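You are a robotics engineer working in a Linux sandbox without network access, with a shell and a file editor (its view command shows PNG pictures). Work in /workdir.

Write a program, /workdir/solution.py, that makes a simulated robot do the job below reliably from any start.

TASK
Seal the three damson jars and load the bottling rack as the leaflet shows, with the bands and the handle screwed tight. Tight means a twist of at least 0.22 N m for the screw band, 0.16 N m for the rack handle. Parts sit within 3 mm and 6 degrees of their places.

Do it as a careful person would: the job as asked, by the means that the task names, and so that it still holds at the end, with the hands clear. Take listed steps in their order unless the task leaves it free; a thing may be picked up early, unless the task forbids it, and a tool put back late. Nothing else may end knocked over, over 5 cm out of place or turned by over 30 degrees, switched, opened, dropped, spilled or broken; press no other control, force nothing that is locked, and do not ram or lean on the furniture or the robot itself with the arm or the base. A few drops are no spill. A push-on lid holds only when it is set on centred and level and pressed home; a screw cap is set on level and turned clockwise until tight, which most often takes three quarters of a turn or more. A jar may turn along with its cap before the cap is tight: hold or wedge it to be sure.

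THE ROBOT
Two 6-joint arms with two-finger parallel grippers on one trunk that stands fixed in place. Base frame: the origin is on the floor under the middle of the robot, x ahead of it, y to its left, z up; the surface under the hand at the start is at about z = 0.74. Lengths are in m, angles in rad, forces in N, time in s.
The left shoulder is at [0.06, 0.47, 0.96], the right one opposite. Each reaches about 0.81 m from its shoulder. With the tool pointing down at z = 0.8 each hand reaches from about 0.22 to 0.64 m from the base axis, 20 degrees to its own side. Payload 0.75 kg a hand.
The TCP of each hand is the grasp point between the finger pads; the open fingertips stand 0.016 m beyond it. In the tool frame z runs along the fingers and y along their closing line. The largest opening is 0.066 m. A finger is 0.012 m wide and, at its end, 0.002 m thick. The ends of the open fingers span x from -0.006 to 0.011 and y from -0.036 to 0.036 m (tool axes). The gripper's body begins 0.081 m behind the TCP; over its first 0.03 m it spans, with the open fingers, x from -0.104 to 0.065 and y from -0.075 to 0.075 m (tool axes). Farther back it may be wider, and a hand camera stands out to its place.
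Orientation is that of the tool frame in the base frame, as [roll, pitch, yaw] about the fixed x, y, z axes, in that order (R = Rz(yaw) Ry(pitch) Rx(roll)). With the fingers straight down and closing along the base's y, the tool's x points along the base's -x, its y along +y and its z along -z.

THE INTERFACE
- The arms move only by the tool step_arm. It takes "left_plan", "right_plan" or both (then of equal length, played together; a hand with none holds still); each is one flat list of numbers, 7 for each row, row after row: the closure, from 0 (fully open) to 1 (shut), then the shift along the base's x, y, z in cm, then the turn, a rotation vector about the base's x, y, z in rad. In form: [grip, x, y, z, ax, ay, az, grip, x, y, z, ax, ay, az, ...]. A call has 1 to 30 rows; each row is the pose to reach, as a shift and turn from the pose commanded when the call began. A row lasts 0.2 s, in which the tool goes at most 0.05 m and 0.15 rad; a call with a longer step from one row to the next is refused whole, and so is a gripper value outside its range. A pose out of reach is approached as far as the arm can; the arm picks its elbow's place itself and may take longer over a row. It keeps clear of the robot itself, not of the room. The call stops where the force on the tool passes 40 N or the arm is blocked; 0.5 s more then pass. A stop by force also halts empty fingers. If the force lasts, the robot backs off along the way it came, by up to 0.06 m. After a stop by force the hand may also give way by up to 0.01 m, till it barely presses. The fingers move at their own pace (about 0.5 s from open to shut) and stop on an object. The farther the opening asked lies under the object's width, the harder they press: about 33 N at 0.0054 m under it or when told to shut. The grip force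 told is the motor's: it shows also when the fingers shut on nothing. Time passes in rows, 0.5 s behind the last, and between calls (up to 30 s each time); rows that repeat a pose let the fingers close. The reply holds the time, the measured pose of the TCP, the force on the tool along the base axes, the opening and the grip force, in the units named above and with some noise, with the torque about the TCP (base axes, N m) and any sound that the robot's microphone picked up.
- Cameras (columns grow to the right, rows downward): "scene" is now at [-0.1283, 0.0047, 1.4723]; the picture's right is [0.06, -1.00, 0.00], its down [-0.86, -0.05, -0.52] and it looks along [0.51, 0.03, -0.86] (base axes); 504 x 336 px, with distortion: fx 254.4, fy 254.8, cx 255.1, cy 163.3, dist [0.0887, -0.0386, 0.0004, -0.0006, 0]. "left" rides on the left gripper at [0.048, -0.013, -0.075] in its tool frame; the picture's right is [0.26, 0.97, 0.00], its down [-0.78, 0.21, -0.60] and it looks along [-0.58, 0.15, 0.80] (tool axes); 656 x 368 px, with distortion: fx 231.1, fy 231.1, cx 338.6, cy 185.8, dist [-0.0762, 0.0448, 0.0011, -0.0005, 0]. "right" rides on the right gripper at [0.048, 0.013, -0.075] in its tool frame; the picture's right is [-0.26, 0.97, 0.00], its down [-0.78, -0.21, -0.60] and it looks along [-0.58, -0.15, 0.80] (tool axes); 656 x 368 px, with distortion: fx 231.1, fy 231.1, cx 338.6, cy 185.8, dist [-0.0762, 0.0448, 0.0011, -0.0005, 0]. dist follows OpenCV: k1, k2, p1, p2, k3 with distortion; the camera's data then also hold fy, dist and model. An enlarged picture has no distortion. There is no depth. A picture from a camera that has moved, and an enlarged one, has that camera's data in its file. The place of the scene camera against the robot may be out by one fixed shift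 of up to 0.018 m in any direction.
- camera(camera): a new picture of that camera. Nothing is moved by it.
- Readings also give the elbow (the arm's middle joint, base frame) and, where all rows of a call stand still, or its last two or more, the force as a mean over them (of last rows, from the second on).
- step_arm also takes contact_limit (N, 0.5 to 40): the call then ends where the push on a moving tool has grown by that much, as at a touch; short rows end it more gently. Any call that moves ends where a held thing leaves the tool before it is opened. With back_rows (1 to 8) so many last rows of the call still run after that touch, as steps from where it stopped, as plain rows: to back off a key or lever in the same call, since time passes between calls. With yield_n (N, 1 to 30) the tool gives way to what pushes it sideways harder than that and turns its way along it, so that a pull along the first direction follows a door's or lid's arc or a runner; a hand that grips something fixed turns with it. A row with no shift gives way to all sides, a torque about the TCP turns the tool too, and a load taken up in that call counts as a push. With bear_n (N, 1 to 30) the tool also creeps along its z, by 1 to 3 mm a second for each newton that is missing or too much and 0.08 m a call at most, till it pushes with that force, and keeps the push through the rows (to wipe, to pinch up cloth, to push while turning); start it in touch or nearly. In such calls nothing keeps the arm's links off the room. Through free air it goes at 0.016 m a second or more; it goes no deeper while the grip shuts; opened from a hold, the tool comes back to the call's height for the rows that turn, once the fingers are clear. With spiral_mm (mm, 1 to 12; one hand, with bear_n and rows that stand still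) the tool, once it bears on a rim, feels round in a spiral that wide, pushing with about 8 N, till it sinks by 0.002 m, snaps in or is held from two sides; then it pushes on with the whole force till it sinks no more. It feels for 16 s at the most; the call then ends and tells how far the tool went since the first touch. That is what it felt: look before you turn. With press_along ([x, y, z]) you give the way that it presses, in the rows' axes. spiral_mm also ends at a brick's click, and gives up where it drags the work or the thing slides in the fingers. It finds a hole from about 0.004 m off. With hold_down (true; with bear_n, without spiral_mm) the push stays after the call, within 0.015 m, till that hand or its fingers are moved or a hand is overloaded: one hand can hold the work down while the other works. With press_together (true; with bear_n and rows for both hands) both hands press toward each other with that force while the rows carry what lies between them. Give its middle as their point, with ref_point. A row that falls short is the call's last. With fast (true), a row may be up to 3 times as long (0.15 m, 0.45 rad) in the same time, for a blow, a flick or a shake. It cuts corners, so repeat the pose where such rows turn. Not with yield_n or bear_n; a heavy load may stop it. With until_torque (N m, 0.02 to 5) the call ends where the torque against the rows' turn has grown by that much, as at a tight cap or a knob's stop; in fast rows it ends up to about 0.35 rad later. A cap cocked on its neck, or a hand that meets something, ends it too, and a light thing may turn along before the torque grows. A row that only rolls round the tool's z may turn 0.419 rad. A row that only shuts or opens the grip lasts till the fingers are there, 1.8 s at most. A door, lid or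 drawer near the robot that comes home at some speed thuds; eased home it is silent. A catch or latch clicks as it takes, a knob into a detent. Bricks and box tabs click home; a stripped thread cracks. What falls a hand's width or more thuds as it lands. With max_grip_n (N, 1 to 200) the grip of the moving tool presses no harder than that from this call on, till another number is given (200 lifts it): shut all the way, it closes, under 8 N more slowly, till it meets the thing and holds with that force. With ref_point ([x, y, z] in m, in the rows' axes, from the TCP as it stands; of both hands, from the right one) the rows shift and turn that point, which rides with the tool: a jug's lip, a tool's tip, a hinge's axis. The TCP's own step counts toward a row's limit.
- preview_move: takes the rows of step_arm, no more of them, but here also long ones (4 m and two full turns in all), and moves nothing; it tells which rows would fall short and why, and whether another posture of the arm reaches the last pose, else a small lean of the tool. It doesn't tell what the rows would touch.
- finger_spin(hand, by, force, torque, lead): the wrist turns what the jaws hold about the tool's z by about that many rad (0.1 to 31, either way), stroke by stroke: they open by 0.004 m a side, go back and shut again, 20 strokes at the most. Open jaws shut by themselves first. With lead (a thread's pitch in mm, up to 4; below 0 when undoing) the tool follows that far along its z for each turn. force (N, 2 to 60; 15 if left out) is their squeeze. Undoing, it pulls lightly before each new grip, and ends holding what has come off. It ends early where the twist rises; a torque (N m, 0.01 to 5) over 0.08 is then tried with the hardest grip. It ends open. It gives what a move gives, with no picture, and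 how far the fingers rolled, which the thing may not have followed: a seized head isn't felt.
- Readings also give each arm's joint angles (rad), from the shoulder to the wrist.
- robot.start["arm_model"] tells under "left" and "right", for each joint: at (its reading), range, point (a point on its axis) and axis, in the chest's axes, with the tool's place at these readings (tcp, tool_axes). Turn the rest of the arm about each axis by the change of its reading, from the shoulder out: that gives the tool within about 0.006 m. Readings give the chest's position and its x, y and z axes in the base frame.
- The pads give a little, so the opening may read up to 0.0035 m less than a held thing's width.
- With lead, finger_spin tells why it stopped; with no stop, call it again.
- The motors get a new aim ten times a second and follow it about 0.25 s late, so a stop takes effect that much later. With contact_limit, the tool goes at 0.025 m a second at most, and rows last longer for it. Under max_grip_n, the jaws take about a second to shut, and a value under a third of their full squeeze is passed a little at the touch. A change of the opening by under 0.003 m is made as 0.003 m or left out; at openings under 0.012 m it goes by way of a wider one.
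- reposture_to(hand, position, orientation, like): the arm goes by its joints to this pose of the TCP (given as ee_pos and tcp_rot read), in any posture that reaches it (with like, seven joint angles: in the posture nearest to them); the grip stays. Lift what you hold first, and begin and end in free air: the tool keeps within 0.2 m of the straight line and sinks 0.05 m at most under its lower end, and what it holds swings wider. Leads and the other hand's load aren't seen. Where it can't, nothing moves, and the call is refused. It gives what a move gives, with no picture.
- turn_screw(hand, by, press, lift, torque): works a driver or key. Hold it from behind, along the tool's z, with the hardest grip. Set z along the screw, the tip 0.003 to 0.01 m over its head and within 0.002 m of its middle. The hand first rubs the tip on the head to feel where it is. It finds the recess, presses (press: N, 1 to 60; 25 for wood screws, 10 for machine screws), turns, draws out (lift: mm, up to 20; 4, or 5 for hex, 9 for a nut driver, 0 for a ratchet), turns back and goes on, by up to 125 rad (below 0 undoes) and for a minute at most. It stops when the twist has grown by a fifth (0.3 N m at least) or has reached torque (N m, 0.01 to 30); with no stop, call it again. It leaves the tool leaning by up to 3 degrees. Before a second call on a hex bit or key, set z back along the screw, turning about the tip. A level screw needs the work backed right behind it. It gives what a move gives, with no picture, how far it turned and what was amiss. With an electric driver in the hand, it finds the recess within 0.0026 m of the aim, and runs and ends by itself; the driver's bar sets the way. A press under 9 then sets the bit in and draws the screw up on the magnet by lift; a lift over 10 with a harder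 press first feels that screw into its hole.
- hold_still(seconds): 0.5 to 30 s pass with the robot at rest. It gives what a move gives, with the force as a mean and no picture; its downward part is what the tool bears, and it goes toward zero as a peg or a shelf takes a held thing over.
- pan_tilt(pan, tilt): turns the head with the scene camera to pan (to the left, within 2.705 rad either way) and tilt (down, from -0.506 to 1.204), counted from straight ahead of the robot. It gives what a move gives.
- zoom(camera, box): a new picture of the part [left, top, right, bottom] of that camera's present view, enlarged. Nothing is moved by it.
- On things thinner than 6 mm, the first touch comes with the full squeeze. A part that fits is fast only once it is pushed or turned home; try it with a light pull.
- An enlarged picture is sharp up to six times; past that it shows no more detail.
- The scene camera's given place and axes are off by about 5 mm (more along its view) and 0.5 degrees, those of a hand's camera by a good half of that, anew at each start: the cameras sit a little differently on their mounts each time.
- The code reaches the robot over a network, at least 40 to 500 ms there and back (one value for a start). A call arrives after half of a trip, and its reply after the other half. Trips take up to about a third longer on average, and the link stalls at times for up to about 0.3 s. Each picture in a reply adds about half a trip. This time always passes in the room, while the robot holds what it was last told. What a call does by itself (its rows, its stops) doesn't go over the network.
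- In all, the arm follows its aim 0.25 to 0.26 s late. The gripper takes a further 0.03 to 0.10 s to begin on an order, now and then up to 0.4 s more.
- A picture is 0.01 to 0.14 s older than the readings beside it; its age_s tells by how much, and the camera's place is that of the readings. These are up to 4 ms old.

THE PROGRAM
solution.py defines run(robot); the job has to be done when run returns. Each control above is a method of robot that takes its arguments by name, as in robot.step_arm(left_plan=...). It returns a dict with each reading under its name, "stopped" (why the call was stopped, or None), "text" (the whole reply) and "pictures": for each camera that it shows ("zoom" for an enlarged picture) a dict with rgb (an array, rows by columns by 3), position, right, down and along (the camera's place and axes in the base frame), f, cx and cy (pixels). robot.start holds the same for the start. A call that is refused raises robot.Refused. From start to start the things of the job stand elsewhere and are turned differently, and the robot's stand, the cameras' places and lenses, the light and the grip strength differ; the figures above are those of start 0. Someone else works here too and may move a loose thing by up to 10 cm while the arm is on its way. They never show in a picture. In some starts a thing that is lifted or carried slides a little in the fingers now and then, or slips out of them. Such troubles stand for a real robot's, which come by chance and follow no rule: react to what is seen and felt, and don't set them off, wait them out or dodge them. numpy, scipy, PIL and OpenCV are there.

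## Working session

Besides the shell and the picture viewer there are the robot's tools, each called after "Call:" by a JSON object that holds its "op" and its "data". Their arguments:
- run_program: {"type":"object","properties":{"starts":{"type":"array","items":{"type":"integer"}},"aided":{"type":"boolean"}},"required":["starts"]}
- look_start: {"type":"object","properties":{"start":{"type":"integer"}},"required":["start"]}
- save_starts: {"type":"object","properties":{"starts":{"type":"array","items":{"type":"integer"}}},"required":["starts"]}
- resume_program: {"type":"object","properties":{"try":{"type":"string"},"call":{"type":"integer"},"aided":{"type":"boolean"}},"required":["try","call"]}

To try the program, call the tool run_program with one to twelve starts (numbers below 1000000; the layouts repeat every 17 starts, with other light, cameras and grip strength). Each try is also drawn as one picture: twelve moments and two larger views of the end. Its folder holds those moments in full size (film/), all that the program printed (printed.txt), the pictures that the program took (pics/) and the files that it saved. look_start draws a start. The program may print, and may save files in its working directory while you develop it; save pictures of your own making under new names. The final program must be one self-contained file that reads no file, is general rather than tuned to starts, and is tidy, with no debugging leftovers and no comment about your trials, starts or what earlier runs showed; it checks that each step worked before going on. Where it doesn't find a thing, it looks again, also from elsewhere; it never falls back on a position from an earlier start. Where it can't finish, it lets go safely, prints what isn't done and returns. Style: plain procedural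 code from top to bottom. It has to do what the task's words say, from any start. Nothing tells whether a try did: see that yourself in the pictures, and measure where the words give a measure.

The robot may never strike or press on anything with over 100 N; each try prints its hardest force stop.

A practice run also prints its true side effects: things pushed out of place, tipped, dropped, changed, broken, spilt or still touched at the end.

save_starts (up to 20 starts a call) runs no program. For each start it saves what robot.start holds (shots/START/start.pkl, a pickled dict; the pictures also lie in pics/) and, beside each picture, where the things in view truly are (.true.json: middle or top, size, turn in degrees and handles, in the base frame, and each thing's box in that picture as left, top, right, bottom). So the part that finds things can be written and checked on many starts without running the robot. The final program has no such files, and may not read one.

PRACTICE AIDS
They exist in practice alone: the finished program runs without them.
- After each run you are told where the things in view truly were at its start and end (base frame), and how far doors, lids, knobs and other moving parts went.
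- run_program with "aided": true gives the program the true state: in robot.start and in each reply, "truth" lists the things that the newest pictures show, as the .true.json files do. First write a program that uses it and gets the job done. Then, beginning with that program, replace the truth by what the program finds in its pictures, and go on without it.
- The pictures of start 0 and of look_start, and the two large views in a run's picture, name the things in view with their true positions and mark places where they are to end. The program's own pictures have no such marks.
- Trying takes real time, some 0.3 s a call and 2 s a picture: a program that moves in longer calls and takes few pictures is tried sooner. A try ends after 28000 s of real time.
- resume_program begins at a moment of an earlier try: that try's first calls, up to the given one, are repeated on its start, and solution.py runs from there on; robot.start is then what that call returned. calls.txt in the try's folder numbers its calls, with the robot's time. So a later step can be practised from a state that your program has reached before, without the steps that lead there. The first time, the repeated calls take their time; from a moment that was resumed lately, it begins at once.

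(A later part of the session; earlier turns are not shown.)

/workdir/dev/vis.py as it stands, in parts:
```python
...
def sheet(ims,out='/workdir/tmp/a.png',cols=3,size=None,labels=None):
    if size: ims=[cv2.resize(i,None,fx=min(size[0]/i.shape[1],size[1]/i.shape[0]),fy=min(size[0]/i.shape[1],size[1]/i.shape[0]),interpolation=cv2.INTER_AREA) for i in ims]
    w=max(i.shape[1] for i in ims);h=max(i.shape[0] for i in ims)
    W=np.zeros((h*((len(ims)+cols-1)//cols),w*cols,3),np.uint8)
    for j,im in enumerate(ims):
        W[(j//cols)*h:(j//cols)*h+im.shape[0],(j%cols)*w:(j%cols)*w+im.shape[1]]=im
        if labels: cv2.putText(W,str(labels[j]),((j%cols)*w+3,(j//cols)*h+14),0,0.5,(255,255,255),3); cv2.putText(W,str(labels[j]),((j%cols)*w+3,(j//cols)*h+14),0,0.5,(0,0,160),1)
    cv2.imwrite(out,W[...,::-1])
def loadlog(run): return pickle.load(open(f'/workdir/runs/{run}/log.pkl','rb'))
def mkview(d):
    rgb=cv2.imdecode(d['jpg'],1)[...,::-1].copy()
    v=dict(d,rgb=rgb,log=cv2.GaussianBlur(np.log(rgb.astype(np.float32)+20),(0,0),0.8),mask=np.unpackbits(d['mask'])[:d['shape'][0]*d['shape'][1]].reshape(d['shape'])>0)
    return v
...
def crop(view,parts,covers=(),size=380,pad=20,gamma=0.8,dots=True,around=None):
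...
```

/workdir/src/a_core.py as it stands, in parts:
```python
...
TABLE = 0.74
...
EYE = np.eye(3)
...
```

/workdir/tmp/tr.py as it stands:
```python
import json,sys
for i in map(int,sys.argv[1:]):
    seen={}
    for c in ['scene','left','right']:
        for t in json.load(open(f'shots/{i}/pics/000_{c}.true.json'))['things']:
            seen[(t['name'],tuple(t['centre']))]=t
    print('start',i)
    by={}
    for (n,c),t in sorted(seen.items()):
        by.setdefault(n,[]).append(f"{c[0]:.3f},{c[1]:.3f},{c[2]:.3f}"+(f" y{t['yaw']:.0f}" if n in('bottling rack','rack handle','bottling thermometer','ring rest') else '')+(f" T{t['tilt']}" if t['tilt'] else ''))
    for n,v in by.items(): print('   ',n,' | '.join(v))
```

```bash
cd /workdir && cat src/h_plan.py src/i_hands.py; cat tmp/w1.py tmp/w2.py tmp/par.sh
```

```text
# ---------------------------------------------------------------- choosing grips

STROKE_STEP = np.pi / 24
REGRIP_COST = 5.0
UPRIGHT = (0, 12, -12, 24, -24, 35, -35, 45, -45, 55)
LYING = (0, 15, -15, 30, -30, 45, -45, 55, -55, 65, -65, 78, -78, 90, -90, 110, -110)
# Where a part is held: height on it (mm), width there (mm), how far off its axis (mm), how far behind the fingertips
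# (mm), a cost, and the angles (degrees) between the tool and the part's axis.
HOLDS = {
    "jar": [(79, 53, 0, 7, 0, UPRIGHT)],
    "ring": [(1.2, 5, 23.5, 2.4, 0, UPRIGHT), (1.2, 5, -23.5, 2.4, 0, UPRIGHT)],
    "lid": [(5, 52, 0, 4.2, 0, UPRIGHT)],
    "band": [(15, 60, 0, 8, 0, UPRIGHT)],
    "handle": [(117, 34, 0, 7, 0, LYING), (72, 15, 0, 6, 1, (70, -70, 90, -90, 110, -110))],
    "thermometer": [(91.5, 42, 0, 7, 0, LYING), (66, 4.5, 0, 5, 1, (70, -70, 90, -90, 110, -110, 128, -128, 136, -136)),
                    (45, 4.5, 0, 6, 1, (150, -150, 165, -165))],
}
# What a part sits on, how high over that part's foot, and how deep it goes over or into it.
BASE = {"jar": "rack", "ring": "jar", "lid": "jar", "band": "jar", "handle": "rack", "thermometer": "handle"}
SEAT = {"jar": 0.004, "ring": 0.084, "lid": 0.0868, "band": 0.0806, "handle": 0.024, "thermometer": 0.05}
DEPTH = {"jar": 0.022, "ring": 0.008, "lid": 0.0055, "band": 0.017, "handle": 0.01, "thermometer": 0.085}


def pad_point(up, below):
    """The middle of the finger's face where it stands this far above its lowest corner, up being a tool direction."""
    rim = np.array([finger_section(back, 0, 1)[corner] for back, corner in ((40, 0), (0, 0), (0, 2), (40, 2))])
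    heights = rim @ up - (rim @ up).min() - below
    cuts = [a + (b - a) * p / (p - q) for a, b, p, q in zip(rim, rim[1:], heights, heights[1:]) if p * q < 0]
    return np.mean(cuts, axis=0) * [1, 0, 1]


def grips(kind):
    """The ways to hold a part; "pose" is the part's pose in the tool's frame."""
    found = []
    for height, width, aside, back, cost, leans in HOLDS[kind]:
        for lean in np.radians(leans):
            R = (ry(-lean) @ DOWN).T
            pad = np.array([PAD - 0.07e-3 * back, 0, TIP - back / 1e3])
            if kind in ("ring", "lid"):
                pad = pad_point(R[:, 2], back / 1e3)
            found.append({"pose": (pad - R @ [0, aside / 1e3, height / 1e3], R), "pad": pad, "lean": lean,
                          "cost": cost + 0.15 * (lean < 0),
                          "width": width / 1e3, "opening": min(MAX_OPENING, (width + (9 if aside else 16)) / 1e3)})
    return found


def way_out(tool):
    """The direction in which open fingers come and go."""
    return unit(UP - tool[1][:, 2])


def posture_cost(q):
    """Stretched, twisted and nearly singular postures are less exact."""
    return float(np.exp(-(np.minimum(q - JOINT_MIN, JOINT_MAX - q)) / 0.12).sum() + 0.25 * q[3] ** 2 + 0.02 * q[5] ** 2)


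def tool_at(pose, grip, spin):
    return compose((pose[0], pose[1] @ rz(spin)), invert(grip["pose"]))


def stance_cost(hand, tool, spheres, skip, bound=np.inf, rise=0.02):
    """How awkward it is to have the tool there and to come and go; infinite where it cannot be done."""
    q = joints_for(hand, tool, 0.02) if tool[1][2, 2] < -0.4 else None
    if q is None or posture_cost(q) > bound:
        return np.inf
    around = arm_spheres(hand, q, spheres)
    solid = around[around[:, 3] > 0]
    room = min(gap(around, skip, 0.015), gap(solid, skip, 0.02) - 0.004, headroom(solid) - 0.004)
    out = joints_for(hand, shifted(tool, 0.035 * way_out(tool)), 0.02)
    up = joints_for(hand, shifted(tool, rise * UP), 0.02)
    if room < 0.001 or headroom(around) < -0.004 or out is None or up is None or np.abs(up - q).max() > 1:
        return np.inf
    for share in (0.5, 1):
        room = min(room, gap(around + np.r_[0.035 * share * way_out(tool), 0], skip, 0.015))
    cost = max(posture_cost(q), posture_cost(up)) + 2.5 * np.exp(-room / 0.004) + 6 * tool[1][2, 1] ** 2
    return cost if room > 0.001 else np.inf


def spins(pose):
    """Turns about a part's axis that are worth trying; the first has the jaws level."""
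    axis = pose[1][:, 2]
    if abs(axis[2]) > 0.985:
        return np.arange(24) * np.pi / 12
    level = pose[1].T @ cross(UP, axis)
    first = np.arctan2(level[1], level[0]) - np.pi / 2
    return [first + half + off for off in (0, 0.25, -0.25, 0.5, -0.5) for half in (0, np.pi)]


def best_stance(hand, pose, grip, skip, rise=0.02):
    """The cost and tool pose of the best way to have the jaws round a part that has this pose."""
    spheres, best = hand_spheres(grip["opening"]), (np.inf, None)
    for spin in spins(pose):
        tool = tool_at(pose, grip, spin)
        cost = stance_cost(hand, tool, spheres, skip, best[0], rise)
        if cost < best[0]:
            best = cost, tool
    return best


def stances(kind, pose, skip, rise=0.02):
    """For each hand and grip (by its number) that can be had at this pose, the cost."""
    found = {}
    for hand in SIDE:
        if norm((pose[0] - SHOULDER[hand])[:2]) < 0.8 + HEIGHT[kind]:
            for number, grip in enumerate(grips(kind)):
                cost, tool = best_stance(hand, pose, grip, skip, rise)
                if tool is not None:
                    found[hand, number] = cost + 1.5 * (1 + tool[1][2, 2]) + grip["cost"]
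    return found


def best_stroke(hand, pose, grip, skip):
    """Tool poses, a step apart, along the longest clockwise turn of a part that this grip can make."""
    spheres, run, best = hand_spheres(grip["opening"]), [], []
    tools = [tool_at(pose, grip, -i * STROKE_STEP) for i in range(round(2 * np.pi / STROKE_STEP))]
    free = [stance_cost(hand, tool, spheres, skip, 3.0) < np.inf for tool in tools]
    for tool, usable in zip(2 * tools, 2 * free):
        if not usable or run and np.abs(joints_for(hand, tool) - joints_for(hand, run[-1])).max() > 3 * STROKE_STEP:
            run = []
        run = run + [tool] if usable else []
        best = max(best, run, key=len)
    return best


# ---------------------------------------------------------------- choosing the next move

def loose(*kinds):
    return [part for part in WORLD["parts"] if not part.get("done") and (part["kind"] in kinds or not kinds)]


def stack(place):
    """The parts that are in a cup (0, 1, 2) or on the stud (3)."""
    return [part for part in WORLD["parts"] if part.get("place") == place]


def open_places(kind):
    """The places that are ready for a part of this kind."""
    before = {"jar": 0, "ring": 1, "lid": 2, "band": 3, "handle": 0, "thermometer": 1}[kind]
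    places = (3,) if kind in ("handle", "thermometer") else (0, 1, 2)
    return [place for place in places if sum(bool(part.get("done")) for part in stack(place)) == before]


def base_of(kind, place):
    return WORLD["rack"] if BASE[kind] == "rack" else next(part for part in stack(place) if part["kind"] == BASE[kind])


def seat_of(kind, place):
    p, R = base_of(kind, place)["pose"]
    return p + R @ (SEAT[kind] * UP + (CUPS[place] if kind == "jar" else 0)), EYE


def lying_on(part):
    """The loose parts that lie over this one."""
    def covered(a, b):
        eye = a["pose"][0] + 50 * UP
        p, R = b["pose"]
        return hidden(R.T @ (eye - p), (outline(a["kind"], a["pose"], eye, 0.002)[0] - p) @ R, SHAPE[b["kind"]]).sum()

    return [other for other in loose() if other is not part and covered(part, other) > covered(other, part)]


def resting_poses(part):
    """Poses in which a part can be put down on the bare table: some for each arm and some for both."""
    kind, table = part["kind"], WORLD["table"]
    spots = [p for p in table_grid(0.02).reshape(-1, 3) if cv2.pointPolygonTest(table, p[:2].tolist(), True) > 0.02]
    room = np.array([gap(np.r_[p + 0.008 * UP, 0][None], [part], 0.1) for p in spots])
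    far = np.array([[norm((p - SHOULDER[hand])[:2]) for hand in SIDE] for p in spots])
    chosen, poses = [], []
    for awkward in 2 * [np.abs(far[:, 0] - 0.43), np.abs(far[:, 1] - 0.43), far.max(1), 2 * far.max(1)]:
        fresh = np.array([all(norm(p - other) > 0.07 for other in chosen) for p in spots])
        chosen.append(spots[np.argmax(np.minimum(room, SIZE[kind] + 0.04) - 0.2 * awkward + fresh + (room > 0.04))])
    tilts = {"handle": (88.3,), "thermometer": (78, 90, 180)}.get(kind, (0,))
    for spot, tilt in itertools.product(chosen, np.radians(tilts)):
        for a in np.arange(8 if np.sin(tilt) > 0.5 else 1) * np.pi / 4:
            R = rz(a) @ ry(tilt)
            pose = np.r_[(spot - 0.7 * HEIGHT[kind] * R[:, 2])[:2], resting(kind, R)], R
            spheres = carried(pose, part_spheres(kind))
            if gap(spheres, [part]) > 0.012 and cv2.pointPolygonTest(table, pose[0][:2].tolist(), True) > 0:
                poses.append(pose)
    return poses


def detour(part, starts, goals):
    """The cheapest way to a grip among goals by putting the part down once or twice.

    Gives its cost, and the first move: hand and grip number, and the pose to put it down in.
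    """
    stops = [(pose, stances(part["kind"], pose, [part])) for pose in resting_poses(part)]
    held, best = {key: (cost, key, None) for key, cost in starts.items()}, (np.inf, None, None)
    for _ in range(2):
        before, held = held, {}
        for pose, here in stops:
            shared = [key for key in here if key in before]
            if shared:
                key = min(shared, key=lambda key: before[key][0] + here[key])
                cost, first, stop = before[key]
                cramped = 60 * (0.03 - gap(carried(pose, part_spheres(part["kind"])), [part]))
                for then in here:
                    total = cost + here[key] + here[then] + cramped + REGRIP_COST
                    if total < held.get(then, (np.inf,))[0]:
                        held[then] = total, first, stop or pose
        for key in set(held) & set(goals):
            if held[key][0] + goals[key] < best[0]:
                best = (held[key][0] + goals[key],) + held[key][1:]
    return best


def seat_stances(kind, place, part):
    return stances(kind, seat_of(kind, place), [part] + stack(place), DEPTH[kind] + 0.015)


def clearing_move(part, depth=0):
    """The move (part, hand and grip, pose) that puts a part, or first what is in its way, aside."""
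    starts = stances(part["kind"], part["pose"], [part])
    if (lying_on(part) or not starts) and depth < 3:
        return unblocking_move(part, depth + 1)
    _, key, pose = detour(part, starts, {(hand, n): 0.5 * grip["cost"] + 2 * abs(abs(grip["lean"]) - 0.8) for hand in SIDE
                                         for n, grip in enumerate(grips(part["kind"]))})
    if key is None:
        raise RuntimeError(f"the {part['kind']} cannot be put aside")
    return part, key, pose


def unblocking_move(part, depth=0):
    """The move that takes away what lies on a part or keeps the fingers from it."""
    near = sorted(loose(), key=lambda other: gap_to_part(carried(part["pose"], part_spheres(part["kind"])),
                                                         other["kind"], other["pose"]))
    near = [other for other in near if other is not part][:3]
    freeing = [other for other in near if stances(part["kind"], part["pose"], [part, other])]
    return clearing_move((lying_on(part) or freeing or near)[0], depth)


def next_move(kind):
    """What to do next for a part of this kind: the part, the hand and grip, and a place's number or a pose to go to."""
    parts, places = loose(kind), open_places(kind)
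    for other in loose():
        if other["kind"] != kind and gap_to_part(carried(other["pose"], part_spheres(other["kind"])) - [0, 0, 0.004, 0],
                                                 "rack", WORLD["rack"]["pose"]) < 0:
            return clearing_move(other)
    if not parts:
        raise RuntimeError(f"no {kind} is found")
    starts = [{} if lying_on(part) else stances(kind, part["pose"], [part]) for part in parts]
    goals = [seat_stances(kind, place, parts[0]) for place in places]
    direct = {(i, j): min([(start[key] + goal[key], key) for key in start if key in goal] + [(3 * REGRIP_COST, ())])
              for i, start in enumerate(starts) for j, goal in enumerate(goals)}
    pairings = [list(zip(some, order_)) for some in itertools.permutations(range(len(parts)), min(len(parts), len(places)))
                for order_ in itertools.permutations(range(len(places)), len(some))]
    pairs = min(pairings, key=lambda pairs: sum(direct[pair][0] for pair in pairs))
    i, j = max(pairs, key=lambda pair: (bool(starts[pair[0]]), min(goals[pair[1]].values(), default=0)))
    if not starts[i]:
        return unblocking_move(parts[i])
    cost, key = direct[i, j]
    if cost > 2 * REGRIP_COST:
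        longer, first, pose = detour(parts[i], starts[i], goals[j])
        if longer < cost or not key:
            if first is None:
                raise RuntimeError(f"no way is found to bring the {kind} to its place")
            return parts[i], first, pose
    return parts[i], key, places[j]


# ---------------------------------------------------------------- taking and setting down

SQUEEZE = {"ring": 12, "lid": 20, "thermometer": 20}
WEIGHT = {"jar": 2.7, "handle": 0.8}
# How deep a part goes over or into its seat.
DEPTH = {"jar": 0.022, "ring": 0.008, "lid": 0.006, "band": 0.018, "handle": 0.013, "thermometer": 0.085}
LEAST_FIT = {"jar": 0.42, "ring": 0.55, "lid": 0.5, "band": 0.55, "handle": 0.45, "thermometer": 0.42, "rack": 0.4}


def covers(view, skip):
    """The parts that may hide others in this view."""
    return [(part["kind"], compose(view["tool"], part["grip"]) if part.get("hand") else part["pose"])
            for part in WORLD["parts"] if not any(part is other for other in skip)]


def refit(view, part, search, spread, roll=0.0, reach=0.001):
    """Find a part again near where it is thought to be; tells whether it is there."""
    fit = align([view], [(part["kind"], part["pose"])], spread, search, covers(view, [part]), reach, roll)
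    if fit["good"] < LEAST_FIT[part["kind"]] or fit["count"] < 40:
        return False
    part["pose"] = fit["pose"]
    return True


def facing(pose, grip, tool):
    """The tool pose for this grip on a part that is turned most nearly like tool."""
    R = pose[1].T @ tool[1] @ grip["pose"][1]
    return tool_at(pose, grip, np.arctan2(R[1, 0] - R[0, 1], R[0, 0] + R[1, 1]))


def take(hand, part, grip):
    """Look at a part from close by, grip it and lift it."""
    arm, kind = ARM[hand], part["kind"]
    tool = best_stance(hand, part["pose"], grip, [part])[1]
    park(OTHER[hand])
    set_jaws(hand, grip["opening"])
    for distance, search in ((0.06, 0.015), (0.022, 0.004)):
        q = joints_for(hand, shifted(tool, distance * way_out(tool)))
        travel(hand, reachable(hand, shifted(tool, 0.035 * way_out(tool))) if q is None else q)
        view = hand_view(hand, surroundings(kind, part["pose"], search + 0.003))
        flat = kind in ("jar", "band", "lid")
        if not refit(view, part, search, [0.01, 0.01, 0.004] + [0.01 if flat else 0.06] * 3):
            raise RuntimeError(f"the {kind} is not where it was")
        tool = facing(part["pose"], grip, tool)
    settle(hand, shifted(tool, 0.02 * way_out(tool)), grip["pad"], [0.0015, 0.0015, 0.003, 0.03], 3)
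    glide(hand, shifted(tool, 0.002 * UP), 0.005)
    settle(hand, tool, grip["pad"], [0.0015, 0.0015, 0.001, 0.03], 3)
    before = tool_pose(hand)
    width = set_jaws(hand, 0, SQUEEZE.get(kind, 200))
    say("gripped", kind, "width", width, "force", DBG["last"][hand + "_grasp_force"], "off", (before[0] - tool[0]) * 1e3, "moved", (tool_pose(hand)[0] - before[0]) * 1e3)
    p, R = compose(invert(before), part["pose"])
    centre = p + R[:, 2] * ((grip["pad"] - p) @ R[:, 2])
    square = swing(R[:, 2], R[:, 2] * [1, 0, 1])
    part["grip"], part["hold"] = (centre * [1, 0, 1] + grip["pose"][0] * [0, 1, 0] + square @ (p - centre), square @ R), grip
    part["hand"], arm["held"], arm["weight"] = hand, part, WEIGHT.get(kind, 0.2)
    drive(hand, [raised(hand, arm["q"], height) for height in (0.003, 0.008, 0.015, 0.025, 0.04)])


def check_grip(hand, view):
    """See how the part lies in the fingers."""
    part = ARM[hand]["held"]
    part["pose"] = compose(view["tool"], part["grip"])
    if part["kind"] == "jar":
        refit(view, part, 0.0, [0.001] * 3 + [0.02] * 3)
    elif not refit(view, part, 0.004, [0.003] * 3 + [0.08] * 3, reach=0.002):
        raise RuntimeError(f"the {part['kind']} is not in the fingers as it was")
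    part["grip"] = compose(invert(view["tool"]), part["pose"])


def let_go(hand):
    """Open the jaws and draw them away."""
    arm = ARM[hand]
    part, tool = arm["held"], tool_pose(hand)
    part["pose"] = compose(tool, part["grip"])
    part["hand"], arm["held"], arm["weight"] = None, None, 0.0
    drive(hand, [arm["q"]], free=False)
    set_jaws(hand, part["hold"]["opening"])
    glide(hand, shifted(tool, 0.035 * way_out(tool)), 0.007)


def height_over(hand, seat):
    return compose(tool_pose(hand), ARM[hand]["held"]["grip"])[0][2] - seat[0][2]


def look_over(hand, tool, base, kind):
    """Hold the part beside and above its seat, and see both it and the base, the part that it is to sit on."""
    part = ARM[hand]["held"]
    aside = -unit(cross(tool[1][:, 1], UP)) * np.sign(cross(tool[1][:, 1], UP) @ tool[1][:, 0])
    for out, up in ((0.035, 0.03), (0.02, 0.03), (0.0, 0.03), (-0.02, 0.03), (0.0, 0.012)):
        q = joints_for(hand, shifted(tool, out * aside + (DEPTH[kind] + up) * UP))
        if q is not None and gap(arm_spheres(hand, q, tool_spheres(hand))) > 0.008:
            break
    travel(hand, q)
    held = surroundings(kind, compose(tool_pose(hand), part["grip"]), 0.006)
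    view = hand_view(hand, np.vstack([held, surroundings(base["kind"], base["pose"], 0.004)]))
    check_grip(hand, view)
    if not refit(view, base, 0.004, [0.003, 0.003, 0.001, 0.004, 0.004, 0.02], reach=0.0007):
        say("base not seen")
# offline worlds from the scene mosaics -> tmp/worlds{0,1}.pkl
exec(open('/workdir/dev/data.py').read())
W={}
for s in STARTS[int(sys.argv[1])::2]:
    L=loadlog(f'020_start{s}'); ARM.update(L['arm'])
    for h in SIDE: ARM[h].update(q=PARK.copy(),errors=np.zeros(24),fingers=invert(ARM[h]['mount']))
    L,v,T,rack=scene(s); WORLD['rack']=dict(kind='rack',pose=rack,done=True); WORLD['parts']=[WORLD['rack']]; find_leaflet(v); mask_leaflet(v); find_stands(v)
    def inspect(part):
        k=part['kind']; e,t=err(T,k,part['pose'])
        if norm(e)>.03: return False
        a=part['pose'][1][:,2]; tilt=np.radians(t['tilt']); tilt=min(tilt,np.pi-tilt) if k=='ring' else tilt; R=rz(np.arctan2(a[1],a[0]))@ry(tilt)
        P=part_spheres(k)[:,:3]@R.T; part['pose']=(np.array(t['centre'])-(P.min(0)+P.max(0))/2,R); return True
    gather(v); feet = [middle(*part) for part in others_than()] + [box[0][0] for spans in WORLD["boxes"].values() for box in spans]
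    WORLD["table"] = cv2.convexHull(np.float32(np.array(feet)[:, :2])).reshape(-1, 2)
    print(s,{k:missing(k) for k in COUNT if missing(k)}); W[s%17]=pickle.dumps((ARM,WORLD))
pickle.dump(W,open(f'tmp/worlds{sys.argv[1]}.pkl','wb'))
# plan all moves offline
exec(open('/workdir/dev/data.py').read())
W=pickle.load(open(f'tmp/worlds{sys.argv[1]}.pkl','rb'))
for l,b in W.items():
    if len(sys.argv)>2 and str(l) not in sys.argv[2].split(','): continue
    a,w=pickle.loads(b); ARM.update(a); WORLD.clear(); WORLD.update(w); out=f"L{l}:"; t0=time.time()
    try:
        for kind in ("jar","ring","lid","band","handle","thermometer"):
            for n in range(9):
                if not open_places(kind): break
                part,(hand,g),goal=next_move(kind); k=part['kind']; G=grips(k)[g]; out+=f" {k[:2]}{hand[0].upper()}{np.degrees(G['lean']):.0f}"+('s' if G['cost']>=1 else '')
                if isinstance(goal,int):
                    part.update(pose=seat_of(k,goal),place=goal,done=True); out+=f">{goal}"
                else: part['pose']=goal; out+=f">({goal[0][0]:.2f},{goal[0][1]:.2f},t{np.degrees(angle(goal[1][:,2],UP)):.0f})"
    except RuntimeError as e: out+=' FAIL '+str(e)
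    print(out,f"{time.time()-t0:.0f}s",flush=True)
export OMP_NUM_THREADS=1; f=$1; shift; (python3 $f 0 "$@" > tmp/o0 2>&1 & python3 $f 1 "$@" > tmp/o1 2>&1; wait); cat tmp/o0 tmp/o1
python3 -c "
import cv2,numpy as np
a,b=cv2.imread('tmp/p0.png'),cv2.imread('tmp/p1.png'); w=max(a.shape[1],b.shape[1]); cv2.imwrite('tmp/a.png',np.vstack([np.pad(x,((0,0),(0,w-x.shape[1]),(0,0))) for x in (a,b)]))"
```

```bash
cd /workdir && cat dev/dbg.py dev/t5.py dev/t7.py dev/t9.py dev/vis.py tmp/fits.py dev/data.py
```

```text
# ======== DEV ONLY ========
import pickle, time, traceback, os
np.set_printoptions(precision=1, suppress=True, linewidth=200)
DBG = {"n": 0, "calls": 0, "log": [], "views": [], "truth": None, "t0": time.time(), "fits": 0, "last": {}}
def say(*a): print(f"[{DBG['calls']}]", *a, flush=True)
_order = order
def order(name, **k):
    r = _order(name, **k); DBG["calls"] += 1; DBG["last"] = r
    if r.get("truth") is not None:
        new = r["truth"]; DBG["truth"] = new + [t for t in DBG["truth"] or [] if not any(t["name"] == u["name"] and norm(np.subtract(t["centre"], u["centre"])) < 0.04 for u in new)][:40]; DBG["truth_now"] = new
        for t in r["truth"]: DBG.setdefault("all", {})[t["name"], tuple(np.round(t["centre"], 2))] = t
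    DBG["log"].append(dict(n=DBG["calls"], name=name, args=k, r={a: b for a, b in r.items() if a not in ("pictures", "text", "truth")},
                           arm={h: {a: np.copy(ARM[h].get(a)) for a in ("q", "aim", "sag", "band")} for h in ARM}))
    if r.get("stopped"): say("STOPPED", name, r["stopped"])
    for key in r:
        if "sound" in key or "reach" in key or "heard" in key: say("REPLY", key, r[key])
    return r
def keep_view(view):
    if "id" not in view:
        view["id"] = len(DBG["views"])
        DBG["views"].append(dict({k: view[k] for k in ("pose", "fx", "fy", "cx", "cy", "dist", "q", "tool") if k in view}, id=view["id"], call=DBG["calls"], truth=DBG.get("truth_now"), fits=[],
                                 jpg=cv2.imencode(".jpg", view["rgb"][..., ::-1], [1, 96, cv2.IMWRITE_JPEG_SAMPLING_FACTOR, 0x111111])[1], mask=np.packbits(view["mask"]), shape=view["mask"].shape))
    return DBG["views"][view["id"]]
_hand_view = hand_view
def hand_view(hand, points=None):
    v = _hand_view(hand, points); keep_view(v).update(hand=hand, width=ARM[hand]["width"]); return v
_align = align
def align(views, parts, spread, search=0.0, covers=(), reach=0.001, roll=0.0):
    o = dict(roll=roll); f = _align(views, parts, spread, search, covers, reach, roll)
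    if DBG.get("quiet"): return f
    c = middle(*parts[0])
    keep_view(views[0])["fits"].append(dict(parts=parts, spread=spread, search=search, covers=list(covers), reach=reach, o=o, fit=f, now=[(k, moved(p, c, f["motion"])) for k, p in parts]))
    if parts[0][0] != "rack" or f["good"] < 0.6 or ARM["left"]["held"] or ARM["right"]["held"]: say(f"  fit v{views[0]['id']} {parts[0][0]} good {f['good']:.2f} n {f['count']} motion", f["motion"] * 1e3, "at", f["centre"] * 1e3)
    return f
_solve = solve_errors
def solve_errors(s):
    r = _solve(s)
    if len(s) % 7 == 0: say("  solve", r, WORLD["rack"]["pose"][0] * 1e3)
    return r
NAMES = {"bottling rack": "rack", "damson jar": "jar", "rubber ring": "ring", "glass lid": "lid", "screw band": "band", "rack handle": "handle", "bottling thermometer": "thermometer"}
def truth_near(kind, p):
    T = [t for t in DBG["truth"] or [] if NAMES.get(t["name"]) == kind]
    if not T: return None
    t = min(T, key=lambda t: norm(np.array(t["centre"]) - p)); return (np.array(t["centre"]) * 1e3).round(1).tolist(), t["yaw"], t["tilt"]
def finish():
    if "lens" in ARM.get("left", {}): snap("end")
    pickle.dump(dict(log=DBG["log"], views=DBG["views"], arm={h: {k: v for k, v in a.items() if k != "lens"} for h, a in ARM.items()}, world={k: v for k, v in WORLD.items() if k != "robot"}, extra=DBG.get("extra"), all=DBG.get("all")), open("log.pkl", "wb"))
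    say("real time", round(time.time() - DBG["t0"]), "cpu", round(time.process_time()), "pictures", len(DBG["views"]))
def truth_world():
    v = order("camera", camera="scene"); WORLD["parts"] = []
    for t in v["truth"]:
        kind = NAMES.get(t["name"]); c = np.array(t["centre"]); yaw = np.radians(t["yaw"]); tilt = np.radians(t["tilt"] or 0)
        if t["name"] == "ring rest": WORLD["boxes"].append(((c, rz(yaw)), np.array([0.125, 0.03, 0.009])))
        if not kind: continue
        R = rz(yaw) @ rx(tilt); WORLD["parts"].append({"kind": kind, "pose": (c - R[:, 2] * HEIGHT[kind] / 2, R)})
        if kind == "rack": WORLD["rack"] = WORLD["parts"][-1]; WORLD["rack"]["pose"] = (np.r_[c[:2], TABLE], R)
def snap(name):
    arm = {h: dict(a, lens={k: (np.zeros(v.shape[:2] + (0,)) if k == "rgb" else v) for k, v in a["lens"].items() if k in ("rgb", "pose", "fx", "fy", "cx", "cy", "dist")}) for h, a in ARM.items()}
    pickle.dump((arm, {k: v for k, v in WORLD.items() if k != "robot"}, DBG["calls"]), open(f"snap_{name}.pkl", "wb")); say("snap", name)
def restore(robot):
    import base64
    arm, world, DBG["calls"] = pickle.loads(base64.b64decode(SNAP)); ARM.update(arm); WORLD.update(world, robot=robot); take_readings(robot.start)
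def guarded(f):
    def run(robot):
        try: f(robot)
        except Exception as e: say("CRASH", repr(e), [f"{t.name}:{t.lineno}" for t in traceback.extract_tb(e.__traceback__)[-5:]])
        finish()
    return run

def quietly(f):
    def g(*a, **k):
        q = DBG.get("quiet"); DBG["quiet"] = True
        try: return f(*a, **k)
        finally: DBG["quiet"] = q
    return g
_candidates = quietly(candidates)
def candidates(view, kind):
    F = _candidates(view, kind); d = keep_view(view); seen = []
    for f in F:
        if all(norm(f["centre"] - g["centre"]) > 0.025 for g in seen) and len(seen) < COUNT.get(kind, 1) + 1: seen.append(f)
    d["fits"] += [dict(parts=[(kind, f["pose"])], now=[(kind, f["pose"])], covers=[], fit=f) for f in seen]
    say(f"  cand v{d['id']} {kind}", " ".join(f"{f['quality']:.2f}@{(f['centre'] * 1e3).round().astype(int).tolist()}" for f in seen)); return F
_inspect = inspect; _quality = quality
def inspect(part):
    best = []
    def q(views, kind, fit, covers): best.append((_quality(views, kind, fit, covers), len(best), fit, views, covers)); return best[-1][0]
    globals()["quality"] = q
    try: ok = quietly(_inspect)(part)
    finally: globals()["quality"] = _quality
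    if best:
        s, _, f, views, covers = max(best)
        for v in views: keep_view(v)["fits"].append(dict(parts=[(part["kind"], f["pose"])], now=[(part["kind"], f["pose"])], covers=covers, fit=f))
        say(f"  inspect v{views[0]['id']} {part['kind']} {ok}", [round(float(b[0]), 2) for b in best], show(part))
    return ok
def show(part):
    k = part["kind"]; m = middle(k, part["pose"]); t = truth_near(k, m - WORLD.get("d", 0))
    return f"{k} {(m * 1e3).round().astype(int).tolist()} tilt {np.degrees(angle(part['pose'][1][:, 2], UP)):.0f}" + (f" err {((m - WORLD.get('d', 0)) * 1e3 - t[0]).round(1).tolist()} t{t[2]}" if t else "")
_bearings = get_bearings
def get_bearings():
    _bearings(); t = truth_near("rack", np.zeros(3))
    if t: WORLD["d"] = np.r_[WORLD["rack"]["pose"][0][:2] - np.array(t[0][:2]) / 1e3, 0]
    say("bearings", WORLD.get("d", np.zeros(3)) * 1e3, "head", (compose(WORLD["head error"], WORLD["rack"]["pose"])[0] - WORLD["rack"]["pose"][0]) * 1e3, turn_of(WORLD["head error"][1]) * 1e3)
def near(kind):
    return min((p for p in WORLD["parts"] if p["kind"] == kind and not p.get("done")), key=lambda p: norm(p["pose"][0] - WORLD["rack"]["pose"][0]))
def done(kind): return [p for p in WORLD["parts"] if p["kind"] == kind and p.get("done")][-1]
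def peek(hand, tag, pts):
    v = hand_view(hand, pts); DBG["views"][-1]["tag"] = tag; return v
def fetch(kind, base, seat_of, stack):
    part = near(kind); seat = seat_of()
    A, B = stances(kind, part["pose"], [part]), stances(kind, seat, [part] + stack)
    C = sorted((A[k] + B[k], k) for k in A if k in B); hand, n = C[0][1]; grip = grips(kind)[n]
    say("PLAN", kind, hand, np.degrees(grip["lean"]).round(), round(C[0][0], 2))
    take(hand, part, grip)
    hold = dict(grip, pose=part["grip"]); tool = best_stance(hand, seat, hold, [part] + stack)[1]
    look_over(hand, tool, base, kind); say("width", ARM[hand]["width"], "grip", part["grip"][0] * 1e3, part["grip"][1][:, 2] * 1e3)
    seat = seat_of(); hold = dict(grip, pose=part["grip"]); tool = facing(seat, hold, tool)
    return hand, part, tool, seat
def after(hand, part, seat):
    kind = part["kind"]
    v = peek(hand, "after", surroundings(kind, seat, 0.02)); refit(v, part, 0.005, [.003] * 3 + [.08] * 3); say("after", (part["pose"][0] - seat[0]) * 1e3, part["pose"][1][:, 2] * 1e3, truth_near(kind, seat[0]), truth_near("jar", seat[0]))
def insert(hand, part, tool, seat, base):
    kind = part["kind"]; rim = DEPTH[kind]; point = part["grip"][0]
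    glide(hand, shifted(tool, (rim + 0.008) * UP))
    e = lambda: (compose(tool_pose(hand), part["grip"])[0] - seat[0]) * 1e3
    for off in [(0, 0), (0, 0), (1.5, 0), (-1.5, 0), (0, 1.5), (0, -1.5)]:
        t = shifted(tool, np.r_[off, 0] / 1e3)
        settle(hand, shifted(t, (rim + 0.003) * UP), point, [.0004, .0004, .0015, .02])
        e0 = e(); glide(hand, shifted(t, (rim - 0.004) * UP), 0.002, free=False); e1 = e()
        glide(hand, shifted(t, -0.002 * UP), 0.003, free=False); e2 = e()
        drive(hand, [ARM[hand]["q"]], push=np.r_[0, 0, -6., 0, 0, 0], free=False)
        say("insert", off, e0, e1, e2, "pushed", e())
        peek(hand, "ins", surroundings("jar", base["pose"] if kind != "jar" else seat, 0.015)); say("truth", truth_near(kind, seat[0]), truth_near("jar", seat[0]))
        if e()[2] < (2 if kind != "band" else 8): break
        glide(hand, shifted(t, (rim + 0.003) * UP), 0.004)
def setup(robot):
    start_arms(robot)
    for h in SIDE: park(h)
    order("pan_tilt", pan=0.08, tilt=0.9); truth_world()
    S = []; p0 = WORLD["rack"]["pose"][0].copy()
    for h in SIDE: calibrate_arm(h, S)
    rack = WORLD["rack"]; d = rack["pose"][0] - p0; WORLD["d"] = d
    for p in WORLD["parts"]:
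        if p is not rack: p["pose"] = shifted(p["pose"], d)
    (c, R), half = WORLD["boxes"][0]; WORLD["boxes"] = [((c + d, R), np.array([.125, .012, .009])), ((c + d - .004 * UP, R), np.array([.125, .03, .005]))]
    snap("cal")
def do_jar():
    rack = WORLD["rack"]; cup = min(range(3), key=lambda k: (rack["pose"][1] @ CUPS[k])[0])
    hand, jar, tool, seat = fetch("jar", rack, lambda: (rack["pose"][0] + rack["pose"][1] @ CUPS[cup] + 0.004 * UP, EYE), [rack])
    insert(hand, jar, tool, seat, rack); let_go(hand); jar["done"] = True; after(hand, jar, seat)
    jar["pose"] = (np.r_[jar["pose"][0][:2], TABLE + 0.004], EYE); snap("jar")
on = lambda z: lambda: (done("jar")["pose"][0] + z * UP, EYE)
def do_ring():
    jar = done("jar"); hand, ring, tool, seat = fetch("ring", jar, on(0.084), [jar]); snap("ringheld")
    e = lambda: (compose(tool_pose(hand), ring["grip"])[0] - seat[0]) * 1e3
    glide(hand, shifted(tool, 0.015 * UP)); settle(hand, shifted(tool, 0.0098 * UP), ring["grip"][0], [.0004, .0004, .001, .02]); say("over", e())
    peek(hand, "ins", surroundings("ring", seat, 0.015)); say("truth", truth_near("ring", seat[0]), truth_near("jar", seat[0]))
    let_go(hand); ring["done"] = True; ring["pose"] = seat; after(hand, ring, seat); snap("ring")
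def do_lid():
    jar = done("jar"); hand, lid, tool, seat = fetch("lid", jar, on(0.0864), [jar, done("ring")])
    insert(hand, lid, tool, seat, jar); let_go(hand); lid["done"] = True; after(hand, lid, seat); snap("lid")
def do_band():
    jar = done("jar"); hand, band, tool, seat = fetch("band", jar, on(0.074), [jar, done("ring"), done("lid")])
    insert(hand, band, tool, seat, jar); WORLD["x"] = hand, tool, seat; snap("bandon"); turn_band()
def turn_band():
    hand, tool, seat = WORLD["x"]; band = ARM[hand]["held"]; kind = "band"
    e = lambda: (compose(tool_pose(hand), band["grip"])[0] - seat[0]) * 1e3
    for i in range(16):
        now = tool_pose(hand); c = seat[0]; R = rz(-0.35)
        tool = (c + R @ (tool[0] - c), R @ tool[1]); tool = (np.r_[tool[0][:2], now[0][2]], tool[1])
        if joints_for(hand, tool) is None: say("end of stroke"); break
        r = glide(hand, tool, push=np.r_[0, 0, -8., 0, 0, 0], free=False)
        lagz = turn_of(tool_pose(hand)[1] @ tool[1].T)
        peek(hand, "turn", surroundings("jar", done("jar")["pose"], 0.015))
        say("turn", i, e(), "lag", lagz * 1e3, r[hand + "_wrist_torque"][2], truth_near(kind, seat[0]), truth_near("jar", seat[0])[1:], truth_near("rack", seat[0])[1])
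        if r[hand + "_wrist_torque"][2] > 0.45: break
    let_go(hand); after(hand, band, seat)
def run(robot):
    setup(robot); do_jar(); do_ring(); do_lid(); do_band()
def run(robot):
    restore(robot); hand = "right"; tools = WORLD["y"]; seat = WORLD["x"][2]; y = lambda k: truth_near(k, seat[0]); tool = tool_pose(hand)
    band = min((p for p in WORLD["parts"] if p["kind"] == "band"), key=lambda p: norm(p["pose"][0] - seat[0])); pivot = np.r_[band["pose"][0][:2], TABLE + 0.015]
    def go(tilt, spin, P):
        t = moved(tool, pivot, np.r_[0, 0, 0, 0, 0, -np.radians(spin)]); t = moved(t, pivot, np.r_[0, 0, 0.03 * np.sin(np.radians(min(7, abs(tilt)))), np.radians(tilt) * axis])
        r = glide(hand, t, 0.004, push=np.r_[0, 0, -P, 0, 0, 0], free=False); now = tool_pose(hand); lag = turn_of(now[1] @ t[1].T)
        say(tilt, spin, "off", (now[0] - t[0]) * 1e3, "lag z %.0f x %.0f" % (-lag @ t[1][:, 2] * 1e3, lag @ axis * 1e3), "M", r[hand + "_wrist_torque"], "band", y("band")[1], "jar", y("jar")[1:], "rack", y("rack")[0][:2], y("rack")[1:])
    axis = rz(-0.3) @ tool[1][:, 0]; inward = WORLD["rack"]["pose"][0] - pivot; axis *= np.sign(cross(axis, UP) @ inward); say("lean way", cross(axis, UP), "inward", unit(inward))
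    s = 0
    for tilt in (6, 8, 10, 12):
        go(tilt, s, 10)
        for k in range(3): s += 4; go(tilt, s, 10)
    go(0, s - 4, 0)
def run(robot):
    start_arms(robot); order("pan_tilt", pan=0.08, tilt=0.9)
    get_bearings(); survey(); snap("survey")
    for h in SIDE: park(h)
    order("camera", camera="scene")
    for p in WORLD["parts"]: say(show(p))
import sys,pickle,glob,os
for f in sorted(glob.glob('/workdir/src/[a-y]_*.py')): exec(compile(open(f).read(),f,'exec'))
np.set_printoptions(precision=2,suppress=True,linewidth=200)
def overlay(view,parts,k=2,crop=True,covers=(),gamma=1.0,pad=25):
    im=cv2.resize(view['rgb'],None,fx=k,fy=k,interpolation=cv2.INTER_CUBIC); A=[]
    if gamma!=1: im=((im/255.)**gamma*255).astype(np.uint8)
    for i,(kind,pose) in enumerate(parts):
        P,p,n=seen_edges(view,kind,pose,covers); ok=in_view(view,p); A+=list(p[ok])
        for q,o in zip(p,ok): cv2.circle(im,(int((q[0]+.5)*k),int((q[1]+.5)*k)),1,[(0,255,255),(255,255,0),(255,0,255),(0,255,0)][i%4] if o else (90,90,255),-1)
    if crop and A:
        A=np.array(A); a=np.maximum(0,(A.min(0)-pad)*k).astype(int); b=((A.max(0)+pad)*k).astype(int); im=im[a[1]:b[1],a[0]:b[0]]
    return im
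def sheet(ims,out='/workdir/tmp/a.png',cols=3,size=None,labels=None):
    if size: ims=[cv2.resize(i,None,fx=min(size[0]/i.shape[1],size[1]/i.shape[0]),fy=min(size[0]/i.shape[1],size[1]/i.shape[0]),interpolation=cv2.INTER_AREA) for i in ims]
    w=max(i.shape[1] for i in ims);h=max(i.shape[0] for i in ims)
    W=np.zeros((h*((len(ims)+cols-1)//cols),w*cols,3),np.uint8)
    for j,im in enumerate(ims):
        W[(j//cols)*h:(j//cols)*h+im.shape[0],(j%cols)*w:(j%cols)*w+im.shape[1]]=im
        if labels: cv2.putText(W,str(labels[j]),((j%cols)*w+3,(j//cols)*h+14),0,0.5,(255,255,255),3); cv2.putText(W,str(labels[j]),((j%cols)*w+3,(j//cols)*h+14),0,0.5,(0,0,160),1)
    cv2.imwrite(out,W[...,::-1])
def loadlog(run): return pickle.load(open(f'/workdir/runs/{run}/log.pkl','rb'))
def mkview(d):
    rgb=cv2.imdecode(d['jpg'],1)[...,::-1].copy()
    v=dict(d,rgb=rgb,log=cv2.GaussianBlur(np.log(rgb.astype(np.float32)+20),(0,0),0.8),mask=np.unpackbits(d['mask'])[:d['shape'][0]*d['shape'][1]].reshape(d['shape'])>0)
    return v
def useworld(L): WORLD.update(L['world']); ARM.update(L['arm'])
def findrun(run):
    g=sorted(glob.glob(f'/workdir/runs/*{run}')); return os.path.basename(g[-1])
def crop(view,parts,covers=(),size=380,pad=20,gamma=0.8,dots=True,around=None):
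    im=((view['rgb']/255.)**gamma*255); im[view['mask']]+=(0,0,25); im=np.clip(im,0,255).astype(np.uint8)
    pts=[seen_edges(view,k,pose,list(covers)+parts[:i]+parts[i+1:])[1] for i,(k,pose) in enumerate(parts)]; A=np.vstack(pts) if around is None else project(view,around); A=A[in_view(dict(view,mask=view['mask']&False),A)]
    if not len(A): A=np.array([[0,0],im.shape[1::-1]])
    a=np.maximum(0,A.min(0)-pad).astype(int); b=np.minimum(im.shape[1::-1],A.max(0)+pad).astype(int)
    k=size/max(b-a); im=cv2.resize(im[a[1]:b[1],a[0]:b[0]],None,fx=k,fy=k,interpolation=cv2.INTER_CUBIC if k>1 else cv2.INTER_AREA)
    for i,p in enumerate(pts if dots else []):
        for u in ((p-a+.5)*k)[in_view(view,p)].astype(int): cv2.circle(im,(int(u[0]),int(u[1])),int(size>500),[(0,255,255),(255,255,0),(255,0,255)][i%3],-1)
    return im
# fits.py RUN [kinds|-] [from view] [to view] [size] : sheet of logged fits
exec(open('/workdir/dev/vis.py').read())
a=sys.argv[1:]+[None]*5; L=loadlog(findrun(a[0])); ims=[];lab=[]; size=int(a[4] or 320)
for i,d in enumerate(L['views']):
    if not int(a[2] or 0)<=i<=int(a[3] or 9999): continue
    for f in d['fits']:
        if a[1] in(None,'-') or f['parts'][0][0] in a[1].split(','):
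            ims.append(crop(mkview(d),f['now'],f['covers'],size)); lab.append(f"v{i} {f['parts'][0][0]} {f['fit']['good']:.2f}")
sheet(ims[:36],cols=min(len(ims),max(1,1600//size)),labels=lab)
exec(open('/workdir/dev/vis.py').read())
import time
NAMES = {"bottling rack": "rack", "damson jar": "jar", "rubber ring": "ring", "glass lid": "lid", "screw band": "band", "rack handle": "handle", "bottling thermometer": "thermometer"}
STARTS=(51,53,54,55,56,57,58,60,61,63,64,65)
def scene(s,correct=True):
    L=loadlog(f'020_start{s}'); v=mkview(L['views'][0]); T=list(L['all'].values())
    t=[t for t in T if t['name']=='bottling rack'][0]; rack=(np.r_[t['centre'][:2],TABLE],rz(np.radians(t['yaw'])))
    if correct:
        f=align([v],[('rack',rack)],[.015]*3+[.009]*3,0.04,reach=0.003); v['pose']=compose(rack,compose(invert(f['pose']),v['pose']))
    mask_robot(v); WORLD['parts']=[]; WORLD['boxes']={}
    return L,v,T,rack
def err(T,kind,pose):
    m=middle(kind,pose); t=min((t for t in T if NAMES.get(t['name'])==kind),key=lambda t:norm(m-t['centre']))
    return m-t['centre'],t
```

View /workdir/start0/pics/000_scene.png

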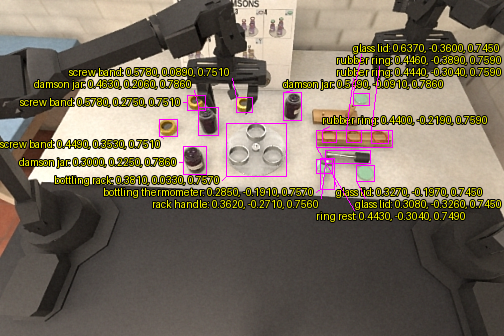

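```bash
cd /workdir && ls runs && ls runs/022_start84 runs/016*/ | head -60; python3 tmp/tr.py 7 14
```

```text
002_start3
003_start3
005_start0
005_start1
005_start2
005_start3
005_start4
005_start5
005_start6
005_start7
005_start8
006_start0
006_start25
007_start20
008_start42
009_start35
009_start37
010_start35
010_start42
011_start35
011_start42
012_start35
013_start35
014_start35
014_start42
015_start42
016_start42
017_start42
018_start42
019_start42
020_start51
020_start53
020_start54
020_start55
020_start56
020_start57
020_start58
020_start60
020_start61
020_start63
020_start64
020_start65
021_start69
021_start76
021_start79
021_start83
021_start84
022_start84
runs/016_start42/:
calls.txt
film
film.png
log.pkl
pics
printed.txt
snap_bandon.pkl
snap_lid.pkl
snap_ring.pkl
snap_ringheld.pkl
solution.py

runs/022_start84:
calls.txt
film
film.png
log.pkl
pics
printed.txt
snap_end.pkl
snap_survey.pkl
solution.py
start 7
    bottling rack 0.444,0.119,0.757 y91
    bottling thermometer 0.558,-0.072,0.762 y142 T92
    damson jar 0.453,0.567,0.786 | 0.482,0.440,0.786 | 0.615,0.222,0.786
    glass lid 0.292,-0.106,0.745 | 0.434,-0.368,0.745 | 0.650,-0.284,0.745
    rack handle 0.653,-0.113,0.756 y25 T88
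    ring rest 0.435,-0.134,0.749 y-87
    rubber ring 0.430,-0.049,0.759 | 0.435,-0.134,0.759 | 0.440,-0.219,0.759
    screw band 0.312,0.296,0.751 | 0.397,0.482,0.751 | 0.595,0.478,0.751
start 14
    bottling rack 0.466,0.039,0.757 y-83
    bottling thermometer 0.533,-0.189,0.789 y29 T180
    damson jar 0.312,0.310,0.786 | 0.462,0.231,0.786 | 0.632,0.320,0.786
    glass lid 0.322,-0.190,0.745 | 0.337,-0.322,0.745 | 0.575,-0.370,0.745
    rack handle 0.316,-0.296,0.756 y-69 T89
    ring rest 0.462,-0.274,0.749 y-93
    rubber ring 0.458,-0.359,0.759 | 0.462,-0.274,0.759 | 0.511,-0.185,0.767 T135
    screw band 0.398,0.427,0.751 | 0.504,0.530,0.751 | 0.648,0.063,0.751
```

```bash
cd /workdir && cat > tmp/v1.py <<'EOF'
exec(open('/workdir/dev/data.py').read())
ims=[]
for s in (58,65):
    L=loadlog(f'020_start{s}'); v=mkview(L['views'][0])
    pts=np.array([[x,y,TABLE+z] for x in (.25,.72) for y in (-.45,.05) for z in (0,.08)])
    ims.append(crop(v,[('rack',(np.zeros(3),EYE))],size=780,dots=False,around=pts,gamma=1))
sheet(ims,cols=2)
EOF
python3 tmp/v1.py
```

```text
(no output)
```

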